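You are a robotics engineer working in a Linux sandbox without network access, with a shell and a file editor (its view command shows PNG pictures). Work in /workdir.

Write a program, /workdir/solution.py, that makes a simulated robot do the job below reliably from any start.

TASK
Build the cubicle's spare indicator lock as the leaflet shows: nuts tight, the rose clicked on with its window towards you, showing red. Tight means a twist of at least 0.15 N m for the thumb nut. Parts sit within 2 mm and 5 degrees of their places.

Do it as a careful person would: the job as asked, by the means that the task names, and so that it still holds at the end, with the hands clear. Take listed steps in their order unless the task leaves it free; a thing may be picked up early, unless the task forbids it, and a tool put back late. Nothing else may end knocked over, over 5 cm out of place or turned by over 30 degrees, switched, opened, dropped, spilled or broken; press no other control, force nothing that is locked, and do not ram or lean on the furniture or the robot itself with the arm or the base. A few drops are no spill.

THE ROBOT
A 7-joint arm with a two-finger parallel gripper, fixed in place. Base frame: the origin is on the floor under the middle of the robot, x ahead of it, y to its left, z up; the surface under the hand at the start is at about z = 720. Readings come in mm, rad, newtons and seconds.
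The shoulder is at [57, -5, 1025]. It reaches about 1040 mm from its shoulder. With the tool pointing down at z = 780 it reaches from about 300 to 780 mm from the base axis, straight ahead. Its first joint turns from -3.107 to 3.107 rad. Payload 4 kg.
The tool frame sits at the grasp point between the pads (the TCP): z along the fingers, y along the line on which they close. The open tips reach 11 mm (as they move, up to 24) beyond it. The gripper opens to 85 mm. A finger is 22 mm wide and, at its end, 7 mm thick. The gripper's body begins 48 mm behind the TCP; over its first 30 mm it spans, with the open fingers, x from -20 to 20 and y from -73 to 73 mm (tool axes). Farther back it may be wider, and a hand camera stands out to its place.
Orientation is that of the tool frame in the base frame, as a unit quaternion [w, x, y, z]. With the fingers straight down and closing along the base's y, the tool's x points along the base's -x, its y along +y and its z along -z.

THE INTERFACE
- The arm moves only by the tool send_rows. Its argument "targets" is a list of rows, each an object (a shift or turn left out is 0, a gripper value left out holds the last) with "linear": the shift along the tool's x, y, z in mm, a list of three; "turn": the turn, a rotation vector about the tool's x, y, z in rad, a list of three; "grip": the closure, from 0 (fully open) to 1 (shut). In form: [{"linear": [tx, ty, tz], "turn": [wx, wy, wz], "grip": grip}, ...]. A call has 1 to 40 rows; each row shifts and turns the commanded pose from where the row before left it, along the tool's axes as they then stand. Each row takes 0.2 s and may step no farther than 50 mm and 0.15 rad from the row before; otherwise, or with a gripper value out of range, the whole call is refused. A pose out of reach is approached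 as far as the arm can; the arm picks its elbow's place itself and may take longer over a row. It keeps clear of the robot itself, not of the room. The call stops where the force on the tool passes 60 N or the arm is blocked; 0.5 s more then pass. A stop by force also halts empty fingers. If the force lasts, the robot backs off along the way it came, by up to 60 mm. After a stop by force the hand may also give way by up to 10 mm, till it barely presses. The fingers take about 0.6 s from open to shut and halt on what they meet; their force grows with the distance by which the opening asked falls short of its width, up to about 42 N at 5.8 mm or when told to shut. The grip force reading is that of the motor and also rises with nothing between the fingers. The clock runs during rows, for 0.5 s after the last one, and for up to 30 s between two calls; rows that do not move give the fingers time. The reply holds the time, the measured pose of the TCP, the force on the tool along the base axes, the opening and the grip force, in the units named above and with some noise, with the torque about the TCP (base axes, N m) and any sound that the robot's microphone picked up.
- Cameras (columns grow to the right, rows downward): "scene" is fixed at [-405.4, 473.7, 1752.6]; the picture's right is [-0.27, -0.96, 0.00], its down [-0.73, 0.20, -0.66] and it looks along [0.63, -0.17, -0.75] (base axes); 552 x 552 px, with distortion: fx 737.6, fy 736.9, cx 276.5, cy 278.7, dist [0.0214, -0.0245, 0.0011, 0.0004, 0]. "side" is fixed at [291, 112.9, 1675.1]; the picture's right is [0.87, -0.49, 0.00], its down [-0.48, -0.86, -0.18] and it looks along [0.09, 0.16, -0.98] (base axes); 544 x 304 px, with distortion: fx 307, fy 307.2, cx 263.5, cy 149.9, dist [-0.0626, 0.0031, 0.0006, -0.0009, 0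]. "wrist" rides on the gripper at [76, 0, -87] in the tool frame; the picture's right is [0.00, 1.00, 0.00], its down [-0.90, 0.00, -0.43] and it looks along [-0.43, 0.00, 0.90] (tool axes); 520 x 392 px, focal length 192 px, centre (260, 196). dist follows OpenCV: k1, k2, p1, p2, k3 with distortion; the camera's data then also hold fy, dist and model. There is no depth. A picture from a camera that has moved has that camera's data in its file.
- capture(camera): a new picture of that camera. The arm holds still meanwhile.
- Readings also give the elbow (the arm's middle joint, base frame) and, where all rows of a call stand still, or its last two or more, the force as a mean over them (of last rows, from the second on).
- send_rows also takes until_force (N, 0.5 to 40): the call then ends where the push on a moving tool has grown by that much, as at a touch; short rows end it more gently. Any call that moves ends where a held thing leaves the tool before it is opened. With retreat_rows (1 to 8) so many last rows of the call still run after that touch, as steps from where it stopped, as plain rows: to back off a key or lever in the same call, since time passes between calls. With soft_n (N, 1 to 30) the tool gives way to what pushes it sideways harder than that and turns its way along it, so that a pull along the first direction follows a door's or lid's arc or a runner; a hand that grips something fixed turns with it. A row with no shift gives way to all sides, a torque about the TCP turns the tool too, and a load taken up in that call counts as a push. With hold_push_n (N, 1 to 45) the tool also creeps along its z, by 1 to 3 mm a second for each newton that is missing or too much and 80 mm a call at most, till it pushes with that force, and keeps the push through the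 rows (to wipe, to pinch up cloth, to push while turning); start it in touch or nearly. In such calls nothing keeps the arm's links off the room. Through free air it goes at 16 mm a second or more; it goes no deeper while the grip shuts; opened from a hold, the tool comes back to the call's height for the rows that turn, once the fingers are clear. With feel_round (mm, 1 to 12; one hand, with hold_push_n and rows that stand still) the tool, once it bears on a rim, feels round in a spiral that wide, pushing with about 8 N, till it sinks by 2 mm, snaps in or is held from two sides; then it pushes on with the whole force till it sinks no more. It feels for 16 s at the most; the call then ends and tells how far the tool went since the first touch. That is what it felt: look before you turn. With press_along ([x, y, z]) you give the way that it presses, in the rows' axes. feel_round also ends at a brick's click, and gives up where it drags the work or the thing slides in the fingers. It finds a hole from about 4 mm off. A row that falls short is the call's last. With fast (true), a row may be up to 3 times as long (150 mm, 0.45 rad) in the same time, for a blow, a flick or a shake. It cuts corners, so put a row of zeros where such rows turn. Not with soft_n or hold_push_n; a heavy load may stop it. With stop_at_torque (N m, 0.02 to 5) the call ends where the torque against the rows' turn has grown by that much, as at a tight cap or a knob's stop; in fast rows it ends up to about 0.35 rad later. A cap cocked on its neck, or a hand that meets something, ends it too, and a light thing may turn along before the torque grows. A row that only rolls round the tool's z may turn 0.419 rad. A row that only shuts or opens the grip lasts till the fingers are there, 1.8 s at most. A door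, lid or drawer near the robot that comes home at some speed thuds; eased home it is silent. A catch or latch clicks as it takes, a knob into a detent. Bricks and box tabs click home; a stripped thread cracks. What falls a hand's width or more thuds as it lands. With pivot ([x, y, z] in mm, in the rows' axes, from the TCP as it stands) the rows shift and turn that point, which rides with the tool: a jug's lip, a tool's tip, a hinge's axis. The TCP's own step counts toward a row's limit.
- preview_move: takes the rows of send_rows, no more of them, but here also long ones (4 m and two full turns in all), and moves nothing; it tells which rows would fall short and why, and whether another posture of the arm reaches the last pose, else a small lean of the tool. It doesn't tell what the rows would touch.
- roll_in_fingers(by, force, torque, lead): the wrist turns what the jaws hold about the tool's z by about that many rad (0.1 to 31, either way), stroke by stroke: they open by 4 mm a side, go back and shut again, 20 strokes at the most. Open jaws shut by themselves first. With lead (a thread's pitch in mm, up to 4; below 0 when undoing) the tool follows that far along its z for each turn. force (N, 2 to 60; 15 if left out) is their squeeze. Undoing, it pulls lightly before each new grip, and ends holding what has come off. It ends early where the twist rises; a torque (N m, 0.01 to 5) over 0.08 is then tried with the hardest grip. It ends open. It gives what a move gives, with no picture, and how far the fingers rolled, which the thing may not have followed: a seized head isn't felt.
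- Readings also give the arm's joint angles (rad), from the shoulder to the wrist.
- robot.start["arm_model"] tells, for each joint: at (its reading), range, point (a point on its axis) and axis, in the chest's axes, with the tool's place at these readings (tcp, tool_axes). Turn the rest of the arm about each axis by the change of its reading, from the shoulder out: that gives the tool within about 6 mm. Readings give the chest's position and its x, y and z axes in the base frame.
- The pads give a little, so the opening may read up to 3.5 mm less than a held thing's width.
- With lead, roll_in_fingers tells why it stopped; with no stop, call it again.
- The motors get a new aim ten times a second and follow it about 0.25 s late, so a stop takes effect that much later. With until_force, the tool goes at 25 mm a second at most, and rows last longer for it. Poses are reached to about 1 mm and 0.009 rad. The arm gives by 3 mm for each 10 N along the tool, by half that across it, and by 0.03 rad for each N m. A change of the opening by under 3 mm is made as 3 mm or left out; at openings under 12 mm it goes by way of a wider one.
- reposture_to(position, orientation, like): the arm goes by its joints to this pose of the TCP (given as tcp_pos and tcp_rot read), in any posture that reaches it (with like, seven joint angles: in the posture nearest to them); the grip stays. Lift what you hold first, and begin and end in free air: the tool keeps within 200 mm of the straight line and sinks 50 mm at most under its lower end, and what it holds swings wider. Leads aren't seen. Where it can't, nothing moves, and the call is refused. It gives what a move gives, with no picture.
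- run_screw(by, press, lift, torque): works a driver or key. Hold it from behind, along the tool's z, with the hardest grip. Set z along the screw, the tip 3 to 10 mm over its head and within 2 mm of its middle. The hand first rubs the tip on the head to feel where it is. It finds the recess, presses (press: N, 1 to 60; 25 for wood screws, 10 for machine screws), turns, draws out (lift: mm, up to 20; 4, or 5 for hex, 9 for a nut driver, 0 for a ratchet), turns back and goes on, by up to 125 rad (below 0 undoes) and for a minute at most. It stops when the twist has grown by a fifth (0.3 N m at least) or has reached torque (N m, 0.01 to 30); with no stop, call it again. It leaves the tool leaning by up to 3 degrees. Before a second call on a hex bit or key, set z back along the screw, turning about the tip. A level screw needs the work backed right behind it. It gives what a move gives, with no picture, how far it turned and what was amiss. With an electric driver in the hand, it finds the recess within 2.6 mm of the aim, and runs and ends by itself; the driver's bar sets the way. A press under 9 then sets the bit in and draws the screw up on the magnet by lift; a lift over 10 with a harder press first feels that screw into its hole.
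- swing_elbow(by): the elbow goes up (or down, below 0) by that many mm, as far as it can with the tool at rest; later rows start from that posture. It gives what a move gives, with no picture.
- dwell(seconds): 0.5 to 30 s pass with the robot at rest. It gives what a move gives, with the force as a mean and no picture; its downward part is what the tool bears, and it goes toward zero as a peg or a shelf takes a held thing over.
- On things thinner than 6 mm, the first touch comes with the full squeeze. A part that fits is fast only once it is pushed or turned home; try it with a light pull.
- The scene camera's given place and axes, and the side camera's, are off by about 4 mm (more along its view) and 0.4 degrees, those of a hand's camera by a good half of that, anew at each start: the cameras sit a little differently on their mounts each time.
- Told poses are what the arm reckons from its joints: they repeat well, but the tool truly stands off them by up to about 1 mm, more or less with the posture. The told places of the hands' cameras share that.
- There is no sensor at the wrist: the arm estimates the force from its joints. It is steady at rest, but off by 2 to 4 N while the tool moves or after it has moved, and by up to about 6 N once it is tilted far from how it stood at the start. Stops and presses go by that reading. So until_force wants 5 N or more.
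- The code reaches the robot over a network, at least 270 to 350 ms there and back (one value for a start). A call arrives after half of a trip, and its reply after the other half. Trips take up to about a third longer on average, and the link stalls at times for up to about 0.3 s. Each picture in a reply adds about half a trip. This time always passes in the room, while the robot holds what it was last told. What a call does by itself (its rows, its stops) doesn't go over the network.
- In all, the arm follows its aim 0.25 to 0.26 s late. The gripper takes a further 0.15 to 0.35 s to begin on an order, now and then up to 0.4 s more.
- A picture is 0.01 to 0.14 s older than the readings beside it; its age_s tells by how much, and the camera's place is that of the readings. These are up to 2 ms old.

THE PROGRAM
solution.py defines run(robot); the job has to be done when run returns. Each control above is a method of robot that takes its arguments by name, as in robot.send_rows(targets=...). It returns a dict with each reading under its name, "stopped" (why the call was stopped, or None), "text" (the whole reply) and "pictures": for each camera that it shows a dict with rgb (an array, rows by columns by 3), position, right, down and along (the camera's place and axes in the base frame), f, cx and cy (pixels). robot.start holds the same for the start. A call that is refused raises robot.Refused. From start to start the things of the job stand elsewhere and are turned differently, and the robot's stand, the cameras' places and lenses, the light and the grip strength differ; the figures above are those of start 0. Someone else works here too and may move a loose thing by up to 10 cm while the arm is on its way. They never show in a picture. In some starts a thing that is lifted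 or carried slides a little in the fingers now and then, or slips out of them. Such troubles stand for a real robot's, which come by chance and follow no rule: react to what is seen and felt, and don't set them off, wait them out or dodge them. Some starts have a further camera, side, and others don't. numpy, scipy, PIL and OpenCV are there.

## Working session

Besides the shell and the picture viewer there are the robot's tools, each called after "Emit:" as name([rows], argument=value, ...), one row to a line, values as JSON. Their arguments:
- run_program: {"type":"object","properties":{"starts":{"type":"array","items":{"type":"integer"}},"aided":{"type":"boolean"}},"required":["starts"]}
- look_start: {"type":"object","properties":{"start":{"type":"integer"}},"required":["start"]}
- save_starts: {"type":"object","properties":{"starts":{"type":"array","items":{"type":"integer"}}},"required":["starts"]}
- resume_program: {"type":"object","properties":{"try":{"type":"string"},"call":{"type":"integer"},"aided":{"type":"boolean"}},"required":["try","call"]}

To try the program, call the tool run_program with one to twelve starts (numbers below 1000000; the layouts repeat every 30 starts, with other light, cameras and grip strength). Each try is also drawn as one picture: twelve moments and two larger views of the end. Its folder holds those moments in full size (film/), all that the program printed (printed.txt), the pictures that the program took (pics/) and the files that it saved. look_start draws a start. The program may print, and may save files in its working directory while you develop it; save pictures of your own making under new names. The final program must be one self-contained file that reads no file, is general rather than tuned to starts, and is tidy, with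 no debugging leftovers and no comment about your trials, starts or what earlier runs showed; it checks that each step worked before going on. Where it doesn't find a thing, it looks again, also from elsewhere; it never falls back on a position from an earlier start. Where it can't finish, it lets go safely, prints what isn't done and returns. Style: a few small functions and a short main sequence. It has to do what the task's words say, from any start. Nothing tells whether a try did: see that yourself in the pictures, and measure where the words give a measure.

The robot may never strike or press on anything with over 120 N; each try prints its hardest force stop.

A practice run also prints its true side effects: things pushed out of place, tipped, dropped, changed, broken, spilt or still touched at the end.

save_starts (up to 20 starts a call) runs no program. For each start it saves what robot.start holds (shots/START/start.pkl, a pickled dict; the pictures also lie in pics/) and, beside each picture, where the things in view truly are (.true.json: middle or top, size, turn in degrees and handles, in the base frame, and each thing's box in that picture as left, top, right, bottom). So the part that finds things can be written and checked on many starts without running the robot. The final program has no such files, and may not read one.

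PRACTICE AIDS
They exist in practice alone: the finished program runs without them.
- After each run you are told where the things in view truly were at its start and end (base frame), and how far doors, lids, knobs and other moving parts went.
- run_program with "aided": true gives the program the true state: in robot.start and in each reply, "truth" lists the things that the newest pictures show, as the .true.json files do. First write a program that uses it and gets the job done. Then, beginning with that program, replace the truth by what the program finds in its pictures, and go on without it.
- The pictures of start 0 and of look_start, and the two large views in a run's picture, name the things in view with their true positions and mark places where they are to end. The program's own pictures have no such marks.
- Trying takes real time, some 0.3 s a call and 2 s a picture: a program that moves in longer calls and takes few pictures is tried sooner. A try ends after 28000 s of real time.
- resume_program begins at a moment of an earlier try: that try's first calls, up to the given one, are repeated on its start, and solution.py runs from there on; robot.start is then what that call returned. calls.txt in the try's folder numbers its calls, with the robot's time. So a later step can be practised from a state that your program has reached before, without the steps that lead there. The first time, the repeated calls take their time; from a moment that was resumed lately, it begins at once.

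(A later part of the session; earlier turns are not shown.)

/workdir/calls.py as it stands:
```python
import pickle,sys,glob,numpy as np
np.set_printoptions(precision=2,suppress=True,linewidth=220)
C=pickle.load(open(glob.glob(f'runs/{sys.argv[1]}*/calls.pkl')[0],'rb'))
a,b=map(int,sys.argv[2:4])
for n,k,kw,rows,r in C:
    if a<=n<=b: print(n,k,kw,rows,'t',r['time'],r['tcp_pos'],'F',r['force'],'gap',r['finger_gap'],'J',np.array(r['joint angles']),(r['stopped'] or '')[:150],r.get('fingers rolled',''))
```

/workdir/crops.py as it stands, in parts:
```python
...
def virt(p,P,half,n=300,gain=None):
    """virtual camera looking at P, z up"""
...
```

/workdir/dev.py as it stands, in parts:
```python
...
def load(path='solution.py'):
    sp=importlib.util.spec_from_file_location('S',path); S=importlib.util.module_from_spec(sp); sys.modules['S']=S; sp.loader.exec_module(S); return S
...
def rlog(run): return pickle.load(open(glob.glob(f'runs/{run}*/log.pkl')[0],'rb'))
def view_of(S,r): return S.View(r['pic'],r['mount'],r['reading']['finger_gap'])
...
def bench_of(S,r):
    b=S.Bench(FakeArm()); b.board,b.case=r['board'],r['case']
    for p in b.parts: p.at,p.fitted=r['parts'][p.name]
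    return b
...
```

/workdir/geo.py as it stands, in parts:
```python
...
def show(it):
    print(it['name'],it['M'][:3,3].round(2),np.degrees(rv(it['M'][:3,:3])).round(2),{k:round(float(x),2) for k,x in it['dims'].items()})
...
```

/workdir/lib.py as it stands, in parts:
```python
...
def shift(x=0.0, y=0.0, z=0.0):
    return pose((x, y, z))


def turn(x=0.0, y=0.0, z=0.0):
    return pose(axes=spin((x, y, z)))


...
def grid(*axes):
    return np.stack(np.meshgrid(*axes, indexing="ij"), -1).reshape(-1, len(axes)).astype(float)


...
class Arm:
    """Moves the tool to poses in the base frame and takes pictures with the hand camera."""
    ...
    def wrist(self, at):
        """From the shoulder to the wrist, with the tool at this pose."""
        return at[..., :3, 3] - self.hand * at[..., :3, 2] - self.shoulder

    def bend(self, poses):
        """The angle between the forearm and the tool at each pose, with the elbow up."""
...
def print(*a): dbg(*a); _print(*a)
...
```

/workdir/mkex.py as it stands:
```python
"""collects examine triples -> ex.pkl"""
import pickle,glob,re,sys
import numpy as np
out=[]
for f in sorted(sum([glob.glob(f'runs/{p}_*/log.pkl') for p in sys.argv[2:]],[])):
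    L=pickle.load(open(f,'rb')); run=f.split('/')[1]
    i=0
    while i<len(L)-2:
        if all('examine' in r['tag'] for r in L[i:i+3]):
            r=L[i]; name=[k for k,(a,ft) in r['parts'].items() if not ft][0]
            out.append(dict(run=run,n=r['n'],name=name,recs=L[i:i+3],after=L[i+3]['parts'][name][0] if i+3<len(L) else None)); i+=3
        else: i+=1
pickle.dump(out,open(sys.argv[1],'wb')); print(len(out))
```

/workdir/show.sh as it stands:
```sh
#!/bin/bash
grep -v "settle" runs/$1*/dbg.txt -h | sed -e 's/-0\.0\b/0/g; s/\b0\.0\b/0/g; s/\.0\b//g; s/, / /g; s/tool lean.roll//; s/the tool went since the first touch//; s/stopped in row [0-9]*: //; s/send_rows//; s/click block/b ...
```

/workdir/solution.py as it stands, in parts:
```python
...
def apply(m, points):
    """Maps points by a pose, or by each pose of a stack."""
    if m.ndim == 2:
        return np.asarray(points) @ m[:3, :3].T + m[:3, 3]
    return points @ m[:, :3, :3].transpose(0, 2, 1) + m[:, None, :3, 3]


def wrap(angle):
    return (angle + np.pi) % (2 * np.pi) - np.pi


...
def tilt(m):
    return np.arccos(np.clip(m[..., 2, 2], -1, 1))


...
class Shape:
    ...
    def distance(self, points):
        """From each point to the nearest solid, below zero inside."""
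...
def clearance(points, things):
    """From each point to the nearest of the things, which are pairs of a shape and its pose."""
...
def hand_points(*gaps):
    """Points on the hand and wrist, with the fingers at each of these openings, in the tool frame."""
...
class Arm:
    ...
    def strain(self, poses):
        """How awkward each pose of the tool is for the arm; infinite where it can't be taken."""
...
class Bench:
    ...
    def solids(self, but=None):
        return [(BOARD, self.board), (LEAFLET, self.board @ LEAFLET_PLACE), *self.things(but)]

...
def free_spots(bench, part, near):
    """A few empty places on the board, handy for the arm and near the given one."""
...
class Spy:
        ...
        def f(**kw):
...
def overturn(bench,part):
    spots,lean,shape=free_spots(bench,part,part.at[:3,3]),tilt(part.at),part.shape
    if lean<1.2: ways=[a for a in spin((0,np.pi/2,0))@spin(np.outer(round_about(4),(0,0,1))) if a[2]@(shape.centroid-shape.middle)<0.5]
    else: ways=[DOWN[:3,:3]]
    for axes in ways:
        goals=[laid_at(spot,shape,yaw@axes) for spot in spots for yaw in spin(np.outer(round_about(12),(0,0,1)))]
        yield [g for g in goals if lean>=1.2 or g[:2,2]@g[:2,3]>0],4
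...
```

```bash
cd /workdir && cat > sh2.sh <<'EOF'
#!/bin/bash
./show.sh $1 | sed 's/np.float64//g' | grep -v "^  case\|resync\|    at \|eased\|pregrasp\|^==\|twins\|^board\|rough case\|^mount\|^bias" | cut -c1-${2:-140}
EOF
chmod +x sh2.sh; ./sh2.sh 022_start32 | sed -n '9,$p' | uniq; echo; ./sh2.sh 022_start37 | sed -n '8,$p' | grep -v "gripped\|Trouble: there" | awk '!s[$0]++'
```

```text
  find rose 2 0.49 [273.3 -126.1 -1.4 18.7 5.4 31.6]
  examine block 0.01 [-213 -111.4 10.1 68.6 47.6 96]
Trouble: the block is not where it was.
  find block 1 0.55 [-261.1 -87 0.3 0.5 0.3 91]
  examine block 0.63 [-260.7 -87.2 0.4 -0.8 -0.5 91.6]
  TRUE block 0 seen 0 [-1.9  0.1 -0.1]
  plan block cost 6.58 seats False room 3 w 17.3 grasp [  2.7 -13.5  26.6] lean 50  [[50 74] [40 -58]]
  gripped 17.7 26.3 [-0.4 -1.1 0.4 -0.2 -0.2 0.1]
  lowered [0.4 -4.7 0.1 -0.1 0 -0.1] [0 1.7 -0.6] True
  examine block 0.52 [-245.6 3.8 15.3 -85.4 34.4 -34.9]
  TRUE block 90 seen 90 [-1.3  0.2 -0.6]
Trouble: there is no way to grip the block.
  examine block 0.53 [-245.7 4.1 15.2 -84.9 35.1 -35.6]
  TRUE block 90 seen 90 [-1.2  0.3 -0.6]
Trouble: there is no way to grip the block.
  examine hub 0.54 [-100.5 -110.7 0.4 0.2 -1.7 -159.5]
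  TRUE hub 0 seen 0 [-1.   0.8  0.1]
  plan hub cost 6.27 seats False room 1.9 w 15.6 grasp [18.4  0.  27. ] lean 41  [[41 108] [49 -113]]
  gripped 16 25.6 [-0.3 0.1 -0.8 -0.1 -0.3 0]
   !call 127  366.4 [529.4 232.4 788.4] 16  ['out of reach approached as far as the arm can: row 20 (row 20: joint 6 7 at its end (1 is at t
Trouble: the move ended early: out of reach.
  lowered [3.6 0.6 1.4 0.3 0 0.2] [-1.4 2.8 -1.5] True
  examine hub 0.4 [138.7 -65.3 9.7 -91 -37.8 47.2]
  TRUE hub 96 seen 95 [-1.4  0.8 -0.8]
Trouble: there is no way to grip the hub.
  examine hub 0.45 [138.5 -65.4 9.7 -92.3 -36.9 48.5]
  TRUE hub 96 seen 95 [-1.6  0.8 -1. ]
Trouble: there is no way to grip the hub.
  examine hub 0.45 [138.6 -65.3 9.8 -92.6 -38.6 47.6]
  TRUE hub 96 seen 96 [-1.5  0.8 -1. ]
Trouble: there is no way to grip the hub.
  examine bar 0.46 [-148.9 -49.5 0.2 0.8 1 176.8]
  TRUE bar 0 seen 0 [-1.7  0.7 -1. ]

  find hub 2 0.39 [-112.6 63 0.3 -0.3 -0.1 112.2]
  examine block 0.52 [-241.4 -11.8 0.2 -0.3 0.5 -43.5]
  TRUE block 0 seen 0 [ 1.   0.8 -0.4]
  plan block cost 6.61 seats False room 2.9 w 17.3 grasp [  2.7 -13.5  26.6] lean 50  [[50 127] [40 98]]
  lowered [0.1 -4.5 0.2 -0.1 0.2 0.2] [0.3 0.8 0] True
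  examine block 0.46 [-246.4 6.1 15.6 -75.6 58.3 -59.3]
  TRUE block 90 seen 90 [ 1.1  0.1 -0.3]
  examine block 0.49 [-246.3 6 15.6 -76.1 57.8 -58.3]
  TRUE block 90 seen 90 [ 1.2  0.1 -0.4]
  examine block 0.49 [-246.5 6 15.9 -76 58.3 -59.4]
  TRUE block 90 seen 90 [ 0.9  0.1 -0.1]
  examine hub 0.46 [-113.5 63 0.4 0.5 0.4 112.1]
  TRUE hub 0 seen 0 [ 1.5  0.3 -0. ]
  plan hub cost 7.20 seats False room 0.8 w 15.6 grasp [-5.4 20.1 26.8] lean 41  [[41 128] [51 109]]
  lowered [0.7 4.5 0.4 0 0 0] [-0.8 1 -1.1] True
  examine hub 0.35 [-207.2 40.8 9.3 54 82.5 75.2]
  TRUE hub 96 seen 89 [ 1.5  0.8 -0.4]
  examine hub 0.39 [-207.4 41 9.1 55.1 83 75.7]
  TRUE hub 96 seen 90 [ 1.4  1.1 -0.6]
  examine hub 0.37 [-207.3 41 9.1 53 81.9 75.1]
  TRUE hub 96 seen 88 [ 1.4  1.  -0.5]
  examine bar 0.45 [-166.9 -20 0.1 0.4 -0.1 -94.5]
  TRUE bar 0 seen 0 [ 1.8  0.2 -1.3]
  examine bar 0.45 [-166.9 -20.2 0.1 0.6 -0.5 -94.5]
  TRUE bar 0 seen 0 [ 1.7  0.1 -1.3]
  examine bar 0.42 [-166.7 -20 -0.2 1 -0.7 -94.5]
  TRUE bar 0 seen 0 [ 1.9  0.1 -1.6]
  examine bar 0.49 [-166.9 -20.1 0 0.3 0 -94.5]
  TRUE bar 0 seen 0 [ 1.7  0.1 -1.4]
  examine left nut 0.63 [118.3 -132.2 0.7 -2.9 4.5 120.9]
  TRUE left nut 0 seen 4 [ 1.4  0.4 -0.3]
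  plan left nut cost 7.07 seats False room 1 w 20 grasp [-20.1   5.4  18.2] lean 41  [[37 -135] [51 -116]]
  lowered [-5.1 0.1 0.5 -0.3 0.3 -0.2] [0.5 -3.6 1.8] True
  examine left nut 0.47 [123.1 -98 9.7 -103.1 38.5 103.4]
  TRUE left nut 90 seen 90 [ 1.3  0.8 -1.2]
  examine left nut 0.49 [123.3 -98.3 10.2 -104.3 38.2 103.3]
  TRUE left nut 90 seen 90 [ 1.2  0.5 -0.8]
  examine left nut 0.48 [123.1 -98.2 10.5 -103.7 38.6 103]
  TRUE left nut 90 seen 90 [ 1.2  0.7 -0.6]
  examine disc 0.58 [-110.2 -99 0.2 -0.5 0.1 -11.8]
  TRUE disc 0 seen 0 [ 1.1  0.2 -0.8]
  plan disc cost 6.11 seats False room 2.8 w 34 grasp [16.  -4.3 26.3] lean 50  [[50 69] [42 71]]
  lowered [4.7 0.5 -0.1 -0.1 0 0.1] [0.2 -3.3 0.6] True
  examine disc 0.35 [248.4 -38.4 16.8 -43 -80.9 -28.1]
  TRUE disc 90 seen 90 [ 1.8  0.6 -1.2]
  plan disc cost 7.81 seats False room 0.7 w 34 grasp [10.9 -2.9 -7. ] lean 130  [[41 -99] [50 -57]]
  lowered [0.2 -0.4 -4.6 0 0.1 0.1] [0.1 -2.2 0.8] True
  examine disc 0.56 [239.2 -35.1 -9.4 -0.2 0 -16.7]
  TRUE disc 180 seen 0 [  1.3   0.3 -10.4]
  examine disc 0.49 [239.8 -34.8 -8.6 0.4 -0.9 -17.9]
  TRUE disc 180 seen 0 [ 1.7  0.2 -9.7]
  examine rose 0.5 [240.7 -128.4 0.1 0.5 -0.5 92.7]
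  TRUE rose 0 seen 0 [ 1.3  1.2 -0.8]
  plan rose cost 6.08 seats False room 2.9 w 48 grasp [ 0.   5.9 25.9] lean 41  [[41 -50] [49 77]]
  lowered [-0.4 4.3 0.1 0.4 -0.1 -0.2] [0.6 -3.4 1] True
  examine rose 0.07 [192.2 -90 26.9 -113.8 -63.7 -33.3]
Trouble: the rose is not where it was.
  find left nut 1 0.29 [-197.1 43 2.2 0 0 101]
  find hub 1 0.24 [-195.9 42.4 0.3 0 -0.2 105.4]
  find rose 1 0.33 [175.6 -74 3.3 0.2 0 15.1]
  find left nut 2 0.38 [123.3 -98.1 10.1 -103.8 37.5 104.6]
  find hub 2 0.37 [-206.5 40.8 9.6 56.5 87.6 69.7]
  examine rose 0.36 [175.8 -74.4 14.8 159.8 79.6 -0.6]
  TRUE rose 180 seen 178 [ 1.3  0.7 -0.3]
#### flipped ['rose']
  find rose 1 0.34 [174.9 -74.5 2.5 -0.6 0 13.9]
  examine rose 0.3 [175.4 -74.5 14.6 167.1 62.5 -1.4]
  TRUE rose 180 seen 178 [ 1.2  0.6 -0.3]
  plan rose cost 6.60 seats False room 2.8 w 48 grasp [ -0.    5.9 -11.9] lean 139  [[40 -109] [49 -103]]
Trouble: the rose is no longer where it was.
  examine rose 0.54 [175.4 -74.6 14.6 167.7 62.7 -1.7]
  TRUE rose 180 seen 179 [ 1.2  0.7 -0.3]
  plan rose cost 6.63 seats False room 2.7 w 48 grasp [ -0.    5.9 -11.9] lean 139  [[41 -109] [49 -103]]
  lowered [0.3 4.8 -0.6 -0.2 -0.1 0.2] [0.6 -2.6 2.2] True
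  examine rose 0.08 [203.9 -106.1 19.5 -149.9 1.3 36.6]
  find left nut 1 0.26 [118.3 -95.5 -1.1 -0.1 0 93]
  find rose 1 0.1 [-253.7 -155.2 3.1 0 -1 172.1]
  find left nut 2 0.37 [123 -98.4 9.5 -31.2 -86.2 -31.1]
  find rose 2 0.13 [-123.8 -139.9 16.9 -53.7 133.7 68.9]
  places 68
  on case 0.19 [-46.3 -0.8 47.6 7.2 140.9 15.3]
Trouble: the rose is not to be seen.
  find left nut 1 0.24 [118.7 -95.7 -0.6 0 -0.1 -179]
  find rose 1 0.1 [-255.1 -162.9 -8.5 0 -0.5 169.8]
  find left nut 2 0.37 [122.5 -98.1 10.3 5.7 -97.2 -67.5]
  find rose 2 0.1 [-255.1 -162.9 -8.5 0 -0.5 169.8]
  places 64
  on case 0.19 [-42.3 0.8 49.2 75.4 153.7 -13.1]
#### righted rose False
```

```bash
cd /workdir && export OMP_NUM_THREADS=1 OPENBLAS_NUM_THREADS=1 && python mkex.py ex22.pkl 022 >/dev/null; cat > t44.py <<'EOF'
from dev import *
from crops import virt
S=load('lib.py'); L=rlog('022_start37'); ims=[]
for w,T,h in ('disc',90,28),('disc',180,28),('rose',180,36),('rose',90,36):
    c=[r for r in L if 'examine' in r['tag'] and any(w in t['name'] and abs(t['tilt']-T)<5 for t in r['truth'])]
    k=w if w=='rose' else 'disc'
    c=[r for r in c if r['parts'][k][0] is not None and np.linalg.norm((view_of(S,r).tool-r['parts'][k][0])[:2,3])<25][-3:]
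    print(w,T,[r['n'] for r in c])
    for r in c:
        t=[t for t in r['truth'] if w in t['name']][0]
        ims.append(np.ascontiguousarray(virt(r['pic'],np.array(t['centre'],float),h,250)))
cv2.imwrite('v/a.png',grid(ims,6))
EOF
python t44.py
```

```text
disc 90 [250, 252, 254]
disc 180 [280, 282, 284]
rose 180 [387, 389, 391]
rose 90 [411, 413, 415]
```

View /workdir/v/a.png

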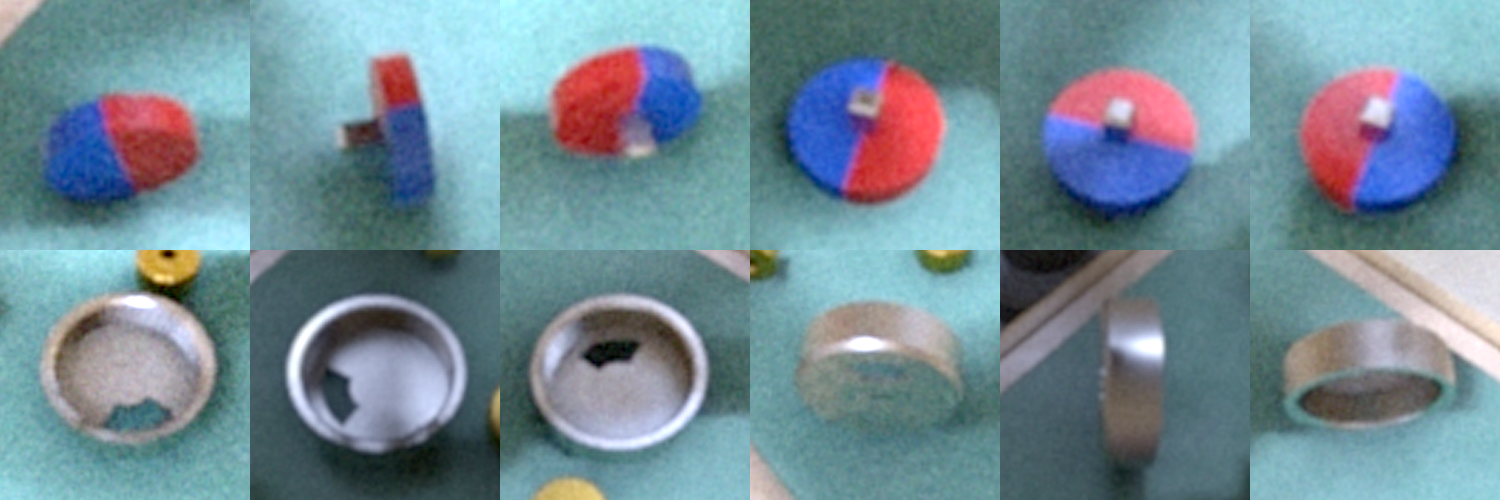

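```bash
cd /workdir && export OMP_NUM_THREADS=1 OPENBLAS_NUM_THREADS=1 && cat > t45.py <<'EOF'
from dev import *
S=load('lib.py'); st=pickle.load(open(glob.glob('shots/*/start.pkl')[0],'rb'))
class R: start=st
arm=S.Arm(R); print(np.round(st['arm_model']['range'],2).tolist(),arm.upper,arm.fore,arm.hand,arm.shoulder)
for r in 450,520,600,680:
  for lean in 0.79,0.94,1.1:
    row=[]
    for az in np.radians(np.arange(0,181,22.5)):   # direction of the hand from the TCP; 0 = away from the robot
        t=S.shift(arm.shoulder[0]+r,0,750)@S.turn(z=az)@S.turn(y=lean)@S.DOWN
        w=arm.wrist(t); row.append(f"{arm.bend(t[None])[0]:.2f}/{np.linalg.norm(w[:2]):.0f}/{np.linalg.norm(w)-arm.span:.0f}")
    print(r,lean,*row)
EOF
python t45.py; python calls.py 022_start32 120 130 | cut -c1-220
```

```text
[[-3.05, 3.05], [-2.2, 2.2], [-3.05, 3.05], [0.03, 2.53], [-3.05, 3.05], [-2.04, 2.04], [-3.05, 3.05]] 420.72882002544105 314.41744544474625 309.5001453957655 [6.0000e+01 1.0000e-01 1.0248e+03]
450 0.79 1.79/670/-56 1.72/659/-67 1.55/625/-100 1.32/571/-154 1.07/501/-224 0.85/418/-306 0.79/333/-390 0.99/261/-461 1.18/230/-491
450 0.94 2.05/700/-22 1.96/688/-34 1.75/651/-70 1.48/592/-129 1.21/515/-205 0.99/423/-295 0.97/325/-390 1.28/239/-472 1.59/200/-508
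450 1.1 2.49/726/10 2.26/713/-3 1.96/674/-41 1.65/611/-102 1.36/528/-184 1.14/428/-279 1.14/321/-380 1.52/222/-469 1.97/174/-508
520 0.79 2.28/740/14 2.12/728/2 1.79/693/-33 1.48/637/-88 1.17/565/-161 0.89/481/-244 0.74/396/-328 0.80/328/-395 0.90/300/-423
520 0.94 2.39/770/47 2.35/757/34 2.06/719/-3 1.65/657/-64 1.30/577/-144 1.02/483/-236 0.92/386/-331 1.08/304/-410 1.25/270/-443
520 1.1 2.50/796/79 2.45/782/65 2.32/741/25 1.83/675/-39 1.45/589/-124 1.17/486/-223 1.10/379/-326 1.35/285/-413 1.61/244/-449
600 0.79 2.29/820/94 2.25/808/81 2.14/771/45 1.75/714/-12 1.31/639/-87 0.95/554/-171 0.69/471/-254 0.62/406/-318 0.65/380/-344
600 0.94 2.40/850/127 2.36/836/113 2.23/797/74 2.04/733/11 1.44/650/-72 1.07/555/-166 0.86/459/-260 0.88/381/-336 0.96/350/-366
600 1.1 2.52/876/158 2.46/861/144 2.32/819/101 2.11/750/34 1.57/660/-54 1.21/556/-156 1.04/449/-259 1.15/361/-343 1.29/324/-377
680 0.79 2.30/900/174 2.26/887/161 2.14/850/124 1.96/791/65 1.54/715/-11 1.05/630/-96 0.69/547/-178 0.47/484/-241 0.42/460/-264
680 0.94 2.41/930/206 2.36/916/192 2.23/875/151 2.03/809/86 1.69/724/2 1.14/628/-93 0.82/533/-187 0.71/459/-260 0.72/430/-288
680 1.1 2.53/956/237 2.47/941/222 2.31/896/178 2.09/826/109 1.82/734/18 1.25/628/-86 0.98/523/-188 0.96/438/-270 1.03/404/-302
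120 send_rows {} 1 t 352.8 [343.8, 343.9, 778.1] F [1.6, 2.9, -0.1] gap 22.4 J [1.42 0.85 0.12 1.9  0.93 0.8  0.58]  
122 send_rows {} 1 t 354.5 [352.2, 339.9, 767.5] F [1.0, 2.7, 1.1] gap 22.4 J [1.41 0.88 0.13 1.9  0.96 0.77 0.56]  
123 send_rows {} 4 t 356.1 [350.9, 339.0, 768.4] F [1.0, 1.9, -0.9] gap 22.4 J [1.42 0.88 0.13 1.9  0.96 0.77 0.56]  
124 send_rows {'until_force': 8} 5 t 357.9 [360.6, 335.0, 756.3] F [0.6, 0.6, -0.6] gap 22.4 J [1.4  0.9  0.15 1.91 0.99 0.74 0.54]  
125 send_rows {} 1 t 359.4 [360.3, 335.5, 756.4] F [0.8, 0.6, 0.0] gap 16.0 J [1.4  0.9  0.15 1.91 0.98 0.74 0.54]  
126 send_rows {} 3 t 360.8 [360.0, 335.3, 776.0] F [1.5, -0.2, -0.9] gap 16.0 J [1.39 0.85 0.13 1.91 0.97 0.77 0.58]  
127 send_rows {} 24 t 366.4 [529.4, 232.4, 788.4] F [-0.3, 2.3, -2.2] gap 16.0 J [ 0.38  1.44 -1.2   1.07  1.51  2.05  3.06]  
128 send_rows {} 40 t 375.4 [554.8, 218.3, 796.2] F [0.5, 2.9, -4.2] gap 16.0 J [ 0.75  1.23  0.04  0.89  0.56  1.64 -1.74]  
129 send_rows {} 7 t 377.6 [558.8, 216.5, 774.6] F [-1.4, 1.4, -2.2] gap 16.0 J [ 0.8   1.28  0.2   0.85  0.43  1.6  -2.37]  
130 send_rows {} 1 t 378.7 [558.5, 216.0, 767.1] F [-0.7, 1.5, -2.1] gap 16.0 J [ 0.8   1.29  0.2   0.85  0.43  1.59 -2.38]  
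```

```bash
cd /workdir && export OMP_NUM_THREADS=1 OPENBLAS_NUM_THREADS=1 && cat >> dev.py <<'EOF'
def real_arm(S,r=None):
    st=pickle.load(open(glob.glob('shots/*/start.pkl')[0],'rb'))
    class R: start=st
    return S.Arm(R)
EOF
cat > t46.py <<'EOF'
from dev import *
S=load('solution.py'); L=rlog('022_start37'); r=[r for r in L if r['n']>=250][0]
b=bench_of(S,r); b.arm=real_arm(S); print(b.arm.shoulder)
for i in 4,1,2:
    p=b.parts[i]; out=p.at[:2,3]-b.arm.shoulder[:2]; print(p.name,'r',np.linalg.norm(out).round(),'top az',np.degrees(S.wrap(np.arctan2(p.at[1,2],p.at[0,2])-np.arctan2(out[1],out[0]))).round(),'spots',len(S.free_spots(b,p,p.at[:3,3])))
    g,w,c=p.grasps; st=b.arm.strain(p.at@g); ok=np.isfinite(st); print('  feasible picks',ok.sum(),'leans',np.unique(np.degrees(np.pi-S.tilt(g[ok])).round()))
    for goals,pen in S.overturn(b,p):
        if not goals: continue
        s2=np.array([b.arm.strain(x@g[ok]) for x in goals]).min(0); f=np.flatnonzero(np.isfinite(s2)); print('  both',len(f))
        rooms=[]
        for k in f[:: max(1,len(f)//150)]:
            pts=S.apply(g[ok][k],S.hand_points(w[ok][k]+.8,w[ok][k]+4.5)); rooms.append((p.shape.distance(pts).min(),S.clearance(S.apply(p.at,pts),b.solids(p)).min()))
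        if rooms: rooms=np.array(rooms); print('  own ok',(rooms[:,0]>0).mean().round(2),'pick room',np.sort(rooms[rooms[:,0]>0,1])[-3:].round(1))
EOF
python t46.py
```

```text
[6.0000e+01 1.0000e-01 1.0248e+03]
left nut r 585.0 top az 76.0 spots 3
  feasible picks 4012 leans [ 41.  50.  65.  80.  85.  95. 100. 115. 130. 139.]
  both 720
  own ok 1.0 pick room [4.8 5.6 6.1]
crank hub r 663.0 top az -80.0 spots 3
  feasible picks 3600 leans [ 41.  50.  65.  80.  85.  95. 100. 115. 130. 139.]
  both 630
  own ok 0.0 pick room []
latch bar r 599.0 top az 155.0 spots 0
  feasible picks 884 leans [ 0.  8. 15. 23. 32. 41. 50.]
```

```bash
cd /workdir && ls && wc -l src/*.py && cat mk.sh mkfinal.sh
```

```text
bars.pkl
body.py
calls.py
cmp.py
crops.py
dev.py
e1.py
e2.py
e3.py
e4.py
e5.py
edit.py
eng0.py
ex22.pkl
ex_bar.pkl
ex_block.pkl
ex_cover.pkl
ex_disc.pkl
ex_hub.pkl
ex_nut.pkl
ex_rose.pkl
exp1.py
exp2.py
exp3.py
exp4.py
exp5.py
f1.py
fault.py
fit6.pkl
geo.py
hubfit.py
lib.py
lib0.py
mk.sh
mkex.py
mkfinal.sh
mkresume.py
mont.py
mounts.pkl
o1.txt
o2.txt
ortho.py
pics
rolls.py
runs
seats.py
sh2.sh
shots
show.sh
solution.py
src
src_015
src_016
src_021
src_021b
start0
state.py
summ.py
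t1.py
t10.py
t11.py
t12.py
t13.py
t14.py
t15.py
t16.py
t17.py
t18.py
t19.py
t2.py
t20.py
t21.py
t22.py
t23.py
t24.py
t25.py
t26.py
t27.py
t28.py
t29.py
t3.py
t30.py
t30b.py
t31.py
t32.py
t33.py
t34.py
t35.py
t36.py
t37.py
t38.py
t39.py
t4.py
t40.py
t41.py
t42.py
t43.py
t44.py
t45.py
t46.py
t5.py
t6.py
t7.py
t8.py
t9.py
tail.py
up.py
v
  103 src/a_base.py
  128 src/b_shape.py
  169 src/c_parts.py
  157 src/d_vision.py
  175 src/e_search.py
  158 src/f_arm.py
  246 src/g_bench.py
   68 src/h_plan.py
  233 src/i_steps.py
 1437 total
#!/bin/bash
cd /workdir; out=$1; shift; for f in src/[a-z]_*.py "$@"; do cat $f; echo; echo; done | cat -s | awk 'BEGIN{b=0} /^$/{b++;next} {if(b>0){print ""; if($0 ~ /^(def |class |@|# ---)/ && prev !~ /^# ---/ || ($0 ~ /^[A-Z]/ && prev ~ /^ /)) print ""} b=0; print; prev=$0}' > $out
#!/bin/bash
cd /workdir; ./mk.sh /tmp/final_raw.py; grep -v '#DBG' /tmp/final_raw.py > ${1:-solution.py}; python -m pyflakes ${1:-solution.py} 2>/dev/null; python -c "import ast,sys; ast.parse(open('${1:-solution.py}').read())"; wc ${1:-solution.py}
```

```bash
cd /workdir && cat src/a_base.py src/b_shape.py src/c_parts.py
```

```text
"""Assembles the cubicle's indicator lock in the leaflet's order.

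Lengths are in mm, angles in rad. Poses are 4 x 4 matrices. Each part is found and measured by
matching a model of its edges to the hand camera's pictures.
"""
import copy
from contextlib import suppress
from dataclasses import dataclass
from functools import cache, cached_property
from itertools import islice, product

import cv2
import numpy as np
from numpy.linalg import inv, norm
from scipy.sparse import csr_matrix
from scipy.spatial.transform import Rotation


class Trouble(Exception):
    """A step did not work out."""


# ---------------------------------------------------------------- poses

def spin(vector):
    return Rotation.from_rotvec(vector).as_matrix()


def spin_of(matrix):
    return Rotation.from_matrix(matrix[:3, :3]).as_rotvec()


def pose(place=(0, 0, 0), axes=np.eye(3)):
    m = np.eye(4)
    m[:3, :3], m[:3, 3] = axes, place
    return m


def shift(x=0.0, y=0.0, z=0.0):
    return pose((x, y, z))


def turn(x=0.0, y=0.0, z=0.0):
    return pose(axes=spin((x, y, z)))


def twist(six):
    return pose(six[:3], spin(six[3:]))


def twist_of(m):
    return np.r_[m[:3, 3], spin_of(m)]


def apply(m, points):
    """Maps points by a pose, or by each pose of a stack."""
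    if m.ndim == 2:
        return np.asarray(points) @ m[:3, :3].T + m[:3, 3]
    return points @ m[:, :3, :3].transpose(0, 2, 1) + m[:, None, :3, 3]


def wrap(angle):
    return (angle + np.pi) % (2 * np.pi) - np.pi


def heading(m):
    return np.arctan2(m[..., 1, 0], m[..., 0, 0])


def tilt(m):
    return np.arccos(np.clip(m[..., 2, 2], -1, 1))


def levelled(m):
    return pose(m[:3, 3]) @ turn(z=heading(m))


def apart(a, b):
    """The distance and the angle between two poses."""
    return norm((a - b)[:3, 3]), norm(spin_of(inv(a) @ b))


def blend(known, seen):
    """A pose part of the way to what a single picture shows, or all the way if that is clearly different."""
    way = twist_of(inv(known) @ seen)
    return known @ twist(way * np.clip(norm(way * (1, 1, 1, 25, 25, 25)) - 1, 0.4, 1))


def grid(*axes):
    return np.stack(np.meshgrid(*axes, indexing="ij"), -1).reshape(-1, len(axes)).astype(float)


def round_about(count):
    return np.arange(count) * 2 * np.pi / count


def second(pair):
    return pair[1]


DOWN = turn(x=np.pi)


# ---------------------------------------------------------------- shapes

GREY, BRASS, RED, BLUE, GREEN, EDGES = range(6)


class Shape:
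    """Boxes and upright cylinders, with points sampled along the edges that show."""

    def __init__(self):
        self.boxes, self.cylinders, self.guards, self.spots = [], [], [], np.zeros((0, 4))
        self.points, self.tangents = np.zeros((0, 3)), np.zeros((0, 3))

    @staticmethod
    def steps(length):
        count = max(2, int(length / 1.3))
        return (np.arange(count) + 0.5) / count

    def edge(self, points, tangents):
        self.points, self.tangents = np.vstack([self.points, points]), np.vstack([self.tangents, tangents])
        return self

    def line(self, a, b):
        way = np.subtract(b, a)
        t = self.steps(norm(way))[:, None]
        return self.edge(a + t * way, 0 * t + way / norm(way))

    def arc(self, x, y, r, z, start=0.0, span=2 * np.pi):
        a = start + span * self.steps(r * span)
        return self.edge(np.c_[x + r * np.cos(a), y + r * np.sin(a), z + 0 * a], np.c_[-np.sin(a), np.cos(a), 0 * a])

    def loop(self, corners, z):
        for a, b in zip(corners, corners[1:] + corners[:1]):
            self.line((*a, z), (*b, z))
        return self

    def rect(self, x0, x1, y0, y1, z):
        return self.loop([(x0, y0), (x1, y0), (x1, y1), (x0, y1)], z)

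    def solid(self, x0, x1, y0, y1, z0, z1):
        self.boxes.append(np.sort([[x0, y0, z0], [x1, y1, z1]], axis=0))
        return self

    def box(self, x0, x1, y0, y1, z0, z1):
        for x, y in (x0, y0), (x0, y1), (x1, y0), (x1, y1):
            self.line((x, y, z0), (x, y, z1))
        return self.solid(x0, x1, y0, y1, z0, z1).rect(x0, x1, y0, y1, z0).rect(x0, x1, y0, y1, z1)

    def rod(self, x, y, r, z0, z1):
        self.cylinders.append((x, y, r, z0, z1))
        return self

    def cylinder(self, x, y, r, z0, z1):
        return self.rod(x, y, r, z0, z1).arc(x, y, r, z0).arc(x, y, r, z1)

    def guard(self, x, y, r, z0, z1):
        """A cylinder that is in the fingers' way but hides nothing."""
        self.guards.append((x, y, r, z0, z1))
        return self

    def paint(self, colour, xs, ys, zs):
        """Notes spots within the shape at which it shows a colour."""
        self.spots = np.vstack([self.spots, grid(xs, ys, zs, [colour])])
        return self

    @cached_property
    def middle(self):
        return (self.points.min(0) + self.points.max(0)) / 2

    @cached_property
    def radius(self):
        return norm(self.points - self.middle, axis=1).max()

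    @cached_property
    def centroid(self):
        cells = self.middle + grid(*[np.linspace(-1, 1, 41) * self.radius] * 3)
        return cells[self.distance(cells) < 0].mean(0)

    def outline(self, eyes, every=1):
        """Edge points and their directions, as seen from each of the eyes."""
        points, tangents = [np.tile(self.points[::every], (len(eyes), 1, 1))], [self.tangents[::every]]
        for x, y, r, z0, z1 in self.cylinders:
            dx, dy, t = eyes[:, :1] - x, eyes[:, 1:2] - y, self.steps((z1 - z0) / every)
            for side in -1, 1:
                a = np.arctan2(dy, dx) + side * np.arccos(r / np.maximum(r, np.hypot(dx, dy))) + 0 * t
                points.append(np.stack([x + r * np.cos(a), y + r * np.sin(a), z0 + (z1 - z0) * t + 0 * a], -1))
                tangents.append(np.tile([0, 0, 1.0], (len(t), 1)))
        return np.concatenate(points, 1), np.vstack(tangents)

    def hides(self, points, eye, skin=0.06):
        """Whether a solid lies between each point and the eye."""
        ray = eye - points + 1e-7
        hidden = np.zeros(ray.shape[:-1], bool)
        for low, high in self.boxes:
            enter, leave = 0, 1
            for k in range(3):
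                a, b = (low[k] + skin - points[..., k]) / ray[..., k], (high[k] - skin - points[..., k]) / ray[..., k]
                enter, leave = np.maximum(enter, np.minimum(a, b)), np.minimum(leave, np.maximum(a, b))
            hidden |= enter < leave
        flat = (ray[..., :2] ** 2).sum(-1)
        for x, y, r, z0, z1 in self.cylinders:
            q = points[..., :2] - (x, y)
            middle = -(q * ray[..., :2]).sum(-1) / flat
            half = np.sqrt((middle ** 2 - ((q ** 2).sum(-1) - (r - skin) ** 2) / flat).clip(0))
            a, b = (z0 + skin - points[..., 2]) / ray[..., 2], (z1 - skin - points[..., 2]) / ray[..., 2]
            hidden |= (np.maximum(middle - half, np.minimum(a, b)).clip(0)
                       < np.minimum(middle + half, np.maximum(a, b)).clip(max=1))
        return hidden

    def distance(self, points):
        """From each point to the nearest solid, below zero inside."""
        gaps = [abs(points - (low + high) / 2) - (high - low) / 2 for low, high in self.boxes]
        gaps += [np.stack([norm(points[..., :2] - (x, y), axis=-1) - r,
                           abs(points[..., 2] - (z0 + z1) / 2) - (z1 - z0) / 2], -1)
                 for x, y, r, z0, z1 in self.cylinders + self.guards]
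        return np.min([norm(g.clip(0), axis=-1) + g.max(-1).clip(max=0) for g in gaps], axis=0)




def clearance(points, things):
    """From each point to the nearest of the things, which are pairs of a shape and its pose."""
    least = np.full(len(points), 99.0)
    for shape, at in things:
        local = apply(inv(at), points)
        near = norm(local - shape.middle, axis=1) < shape.radius + 60
        if near.any():
            least[near] = np.minimum(least[near], shape.distance(local[near]))
    return least
def case_shape():
    s = Shape().box(-85, 85, -43, 43, 0, 10).solid(-65, 65, -28, 28, 10, 14).solid(-65, -62.1, -28, 28, 10, 27.7)
    half = [(62.1, 8.6), (65, 8.6), (65, 28), (-65, 28)]
    s.loop(half + [(x, -y) for x, y in half[::-1]] + [(62.1, -25.1), (-62.1, -25.1), (-62.1, 25.1), (62.1, 25.1)], 27.7)
    s.cylinder(-14, 0, 10, 14, 17.8).arc(-14, 0, 6.3, 17.8)
    for k in -1, 1:
        s.solid(-65, 65, 25.1 * k, 28 * k, 10, 27.7).solid(62.1, 65, 8.6 * k, 28 * k, 10, 27.7)
        s.box(22, 28, 8.4 * k, 11.9 * k, 14, 21).rod(-36, 9 * k, 2, 14, 22)
        s.cylinder(53 * k, 16 * k, 4.5, 14, 27.9).rod(53 * k, 16 * k, 2.5, 27.9, 41)
    return s.paint(GREY, (-80, -30, 30, 80), (-38, 0, 38), [9])


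def block_shape():
    s = Shape().box(-5.95, 5.95, -14.95, 14.95, 0, 12.8).box(5.7, 11.4, -2.9, 2.9, 4.4, 12.6)
    for y, z in grid((-9, 9), (0, 12.8)):
        s.arc(0, y, 2.25, z)
    for z in (4.4, 12.6) * 2:  # the tongue alone tells which way is up, so it counts threefold
        s.rect(6, 11.4, -2.9, 2.9, z)
    return s.paint(GREY, (-4, 4), (-13, -4, 4, 13), (2, 11)).paint(GREY, [9], [0], [9])


def hub_shape():
    s = Shape().cylinder(0, 0, 5.75, 0.4, 4.2).cylinder(0, 0, 8.95, 4.2, 7.6).rod(0, 0, 7.85, 7.6, 17.7)
    s.arc(0, 0, 7.85, 7.6).rod(0, 0, 6.9, 17.7, 18.45).arc(0, 0, 7.2, 18.55).rect(-3.1, 3.1, -3.1, 3.1, 18.8)
    s.paint(BRASS, (-4.5, 4.5), (-4.5, 4.5), (6, 11, 16)).paint(BRASS, (11, 14, 18), (-2.8, 2.8), [6.3])
    return s.box(8, 20.4, -4.5, 4.5, 5, 7.7).cylinder(16.4, 0, 2.1, 7.7, 12.5)


def bar_shape():
    s = Shape().box(-22.1, 40.9, -7.8, 7.8, 0, 13).box(-41.15, -22.1, -10, 10, 9.2, 13.25)
    s.rect(-38.3, -32.2, -5.9, 5.9, 9.2).rect(-38.3, -32.2, -5.9, 5.9, 13.25)
    return s.paint(GREY, (-15, 0, 20, 38), (-5.5, 5.5), (2, 11)).paint(GREY, [-27], (-7, 7), [11])


def cover_shape():
    s = Shape().solid(-65, 65, -28, 28, 0, 2).rect(-65, 65, -28, 28, 2).arc(-14, 0, 8.5, 2)
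    s.paint(GREY, (-61, -30, 0, 30, 61), (-24, 24), [1]).guard(-14, 0, 20.6, 2, 4.6)
    return s.arc(53, 16, 3, 2).arc(-53, -16, 3, 2).arc(-14, 0, 18.1, 4.6).arc(-14, 0, 20.6, 4.6)


def nut_shape():
    s = Shape().cylinder(0, 0, 10, 0, 12).arc(0, 0, 2.6, 12).arc(0, 0, 2.6, 0)
    return s.paint(BRASS, (-5.5, 5.5), (-5.5, 5.5), (2, 6, 10))


def disc_shape():
    s = Shape().cylinder(0, 0, 17, 10, 18).line((-17, 0, 18), (17, 0, 18)).box(-3, 3, -3, 3, 0, 10)
    return s.paint(RED, (-10, 0, 10), (-10, -4), [17]).paint(BLUE, (-10, 0, 10), (4, 10), [17])


def rose_shape():
    s = Shape().cylinder(0, 0, 24, 0, 12.6).rod(0, 0, 22.5, 12.6, 14.2).arc(0, 0, 22.5, 14.2)
    s.paint(GREY, (-15, 15), (-15, 0, 15), (3, 12))
    start, span = np.radians(-129), np.radians(78)
    for _ in range(3):  # the window alone tells the turn, so it counts threefold
        s.arc(0, 0, 7.6, 14.2, start, span).arc(0, 0, 16.2, 14.2, start, span)
        for a in start, start + span:
            s.line(*[(r * np.cos(a), r * np.sin(a), 14.2) for r in (7.6, 16.2)])
    return s


def board_shape():
    """The work board with its rests, and the table under it."""
    s = Shape().solid(-289, 289, -133.5, 133.5, -9, 0).rect(-288.7, 288.7, -133.3, 133.3, 0).solid(-700, 700, -180, 400, -60, -9)
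    return s.solid(-60, 60, -98, -52, 0, 8).rod(-220, -65, 11.5, 0, 5).rod(145, 10, 11.5, 0, 12.5)


def tip_depth(gap):
    """How far the fingertips reach beyond the TCP at this opening."""
    return np.sqrt(56 ** 2 - (gap / 2 - 6) ** 2) - 31.9


def finger_shape(gap):
    """What hides things from the hand camera, in the tool frame."""
    s, tip = Shape().solid(-35, 35, -45, 45, -140, -48), tip_depth(gap)
    for k in -1, 1:
        s.solid(-12, 12, k * (gap / 2 + 0.5), k * (gap / 2 + 10), tip - 40, tip + 1)
        s.solid(-21, 21, k * max(gap / 2 - 6, 8), k * (gap / 2 + 40), -70, tip - 36)
    return s


def pad_shape():
    """The edges of the wide open pads, in the tool frame."""
    s = Shape()
    for k in -1, 1:
        s.line((11, 49.3 * k, -24), (11, 49.3 * k, 8)).line((11, 44.25 * k, -24), (11, 44.25 * k, 5))
        s.line((-10.75, 42.6 * k, -24), (-10.75, 42.6 * k, 5.5)).line((-5, 42.6 * k, 11.5), (5, 42.6 * k, 11.5))
        s.line((11, 44.6 * k, -25.75), (11, 48.3 * k, -25.75)).line((11, 44.6 * k, 8.75), (11, 48.3 * k, 8.75))
    return s


@cache
def hand_points(*gaps):
    """Points on the hand and wrist, with the fingers at each of these openings, in the tool frame."""
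    points = [grid((45, 70, 98), (0, 45), (-72, -100, -125)), grid((-40, 0, 40), (0, 45), (-120, -190, -260, -340))]
    for gap in gaps:
        y, tip = gap / 2, tip_depth(gap)
        points += [grid(np.linspace(-11, 11, 7), (y, y + 3.4, y + 6.8), tip - np.array([0, 3, 6, 10, 16, 24]))]
        points += [grid((-8, 0, 8), [y + 3 + 0.4 * up], [tip - up]) for up in (13, 19, 26, 37)]
        points += [grid((-20, 0, 20), (0, 20, y + 31), (-35, -48, -78))]
    return np.vstack([np.vstack(points) * (1, side, 1) for side in (-1, 1)])


@dataclass(eq=False)
class Part:
    name: str
    shape: Shape
    seat: tuple  # where it belongs, in the case's frame
    depth: float  # from where it first meets what takes it, down to its seat
    slack: float  # how far above its seat it may be let go
    leeway: float  # a tilt from which it falls back upright
    holds: list  # for each: a frame at the point to grip, z out of the part; the width; the turns about that z
    at: np.ndarray = None  # where it was last seen
    tracked: bool = False  # whether it has been followed to there since a close look
    decoys: tuple = ()  # places where a close look didn't show it
    misses: tuple = ()  # poses of the tool in which a grip on it failed
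    refuge: np.ndarray = None  # where to put it down if need be
    fast: bool = False  # whether it was felt to tighten or heard to click
    fitted: bool = False

    @property
    def certain(self):
        """The likeness above which a find is trusted. Hub and nuts look much alike."""
        return 0.4 if self.shape in (HUB, NUT) else 0.3

    @cached_property
    def grasps(self):
        """Poses of the tool in the part's frame, with the widths gripped and how awkward they are."""
        leans, sides, bites = np.radians([0, 8, 15, 23, 32, 41, 50, 65, 80, 95]), (0, 2, 4, 6, 8), (5, 3, 1.5, 8, 11)
        poses, widths, costs = [], [], []
        for rank, (frame, width, yaws) in enumerate(self.holds):
            turns = frame @ np.array([turn(z=yaw) for yaw in yaws])
            for lean, side, bite in product({*leans, *-leans}, {*sides, *np.negative(sides)}, bites):
                poses += list(turns @ turn(y=lean) @ shift(side, 0, tip_depth(width) - bite) @ DOWN)
                costs += [0.5 * rank + 0.8 * abs(lean) + 0.03 * abs(side) + 0.02 * abs(bite - 5) + 0.5 * (bite < 2)] * len(yaws)
                widths += [width] * len(yaws)
        return np.array(poses), np.array(widths), np.array(costs)


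def lock_parts():
    """In the leaflet's order. Seated, all are turned like the case."""
    ways, all_round = round_about(2), round_about(24)
    block = [(shift(z=10), 30, ways), (shift(2.7, 0, 10), 17.3, ways + np.pi / 2), (shift(z=2.8) @ DOWN, 30, ways)]
    hub = [(shift(z=15), 15.6, all_round), (shift(z=6) @ DOWN, 17.9, all_round)]
    bar = [(shift(-1, 0, 11), 15.8, ways), (shift(-1, 0, 2) @ DOWN, 15.8, ways)]
    bar += [(shift(7, 6.3 * k, 6.5) @ turn(x=-k * np.pi / 2), 13, ways) for k in (-1, 1)]
    cover = [(shift(x, 0, -0.5), 56, ways) for x in (0, -25, 25, -48, 48)]
    nut = [(shift(z=6.5), 20, all_round), (shift(z=5.5) @ DOWN, 20, all_round)]
    disc = [(shift(z=15), 34, all_round), (shift(z=13) @ DOWN, 34, all_round)]
    rose = [(shift(z=7), 48, all_round), (shift(z=7) @ DOWN, 48, all_round)]
    return [Part("click block", block_shape(), (-36, 0, 14), 9, 6.3, 0.3, block),
            Part("crank hub", HUB, (-14, 0, 14), 4, 1.8, 0.2, hub),
            Part("latch bar", bar_shape(), (37.75, 0, 14), 14, 4, 0.65, bar),
            Part("cover", COVER, (0, 0, 28), 14, 7, 0, cover),
            Part("left nut", NUT, (-53, -16, 36), 6, 2, 0.5, nut),
            Part("right nut", NUT, (53, 16, 36), 6, 2, 0.5, nut),
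            Part("disc", DISC, (-14, 0, 23), 10, 6, 0.1, disc),
            Part("rose", ROSE, (-14, 0, 30), 12, 3.2, 0.5, rose)]


CASE, HUB, COVER, NUT = case_shape(), hub_shape(), cover_shape(), nut_shape()
DISC, ROSE, BOARD, PADS = disc_shape(), rose_shape(), board_shape(), pad_shape()
LEAFLET, LEAFLET_PLACE = Shape().box(-350, 350, 0, 60, -20, 320), shift(0, 134, -9) @ turn(x=-np.pi / 6)
NUT_FLIP = shift(z=12) @ DOWN
BOARD_HEIGHT = 729
NUT_TORQUE = 0.23  # N m: well over the 0.15 asked, and under what makes the fingers slip
TOLD_MOUNT = shift(75.8, 0, -86.65) @ turn(y=-0.4447) @ turn(z=np.pi / 2)
```

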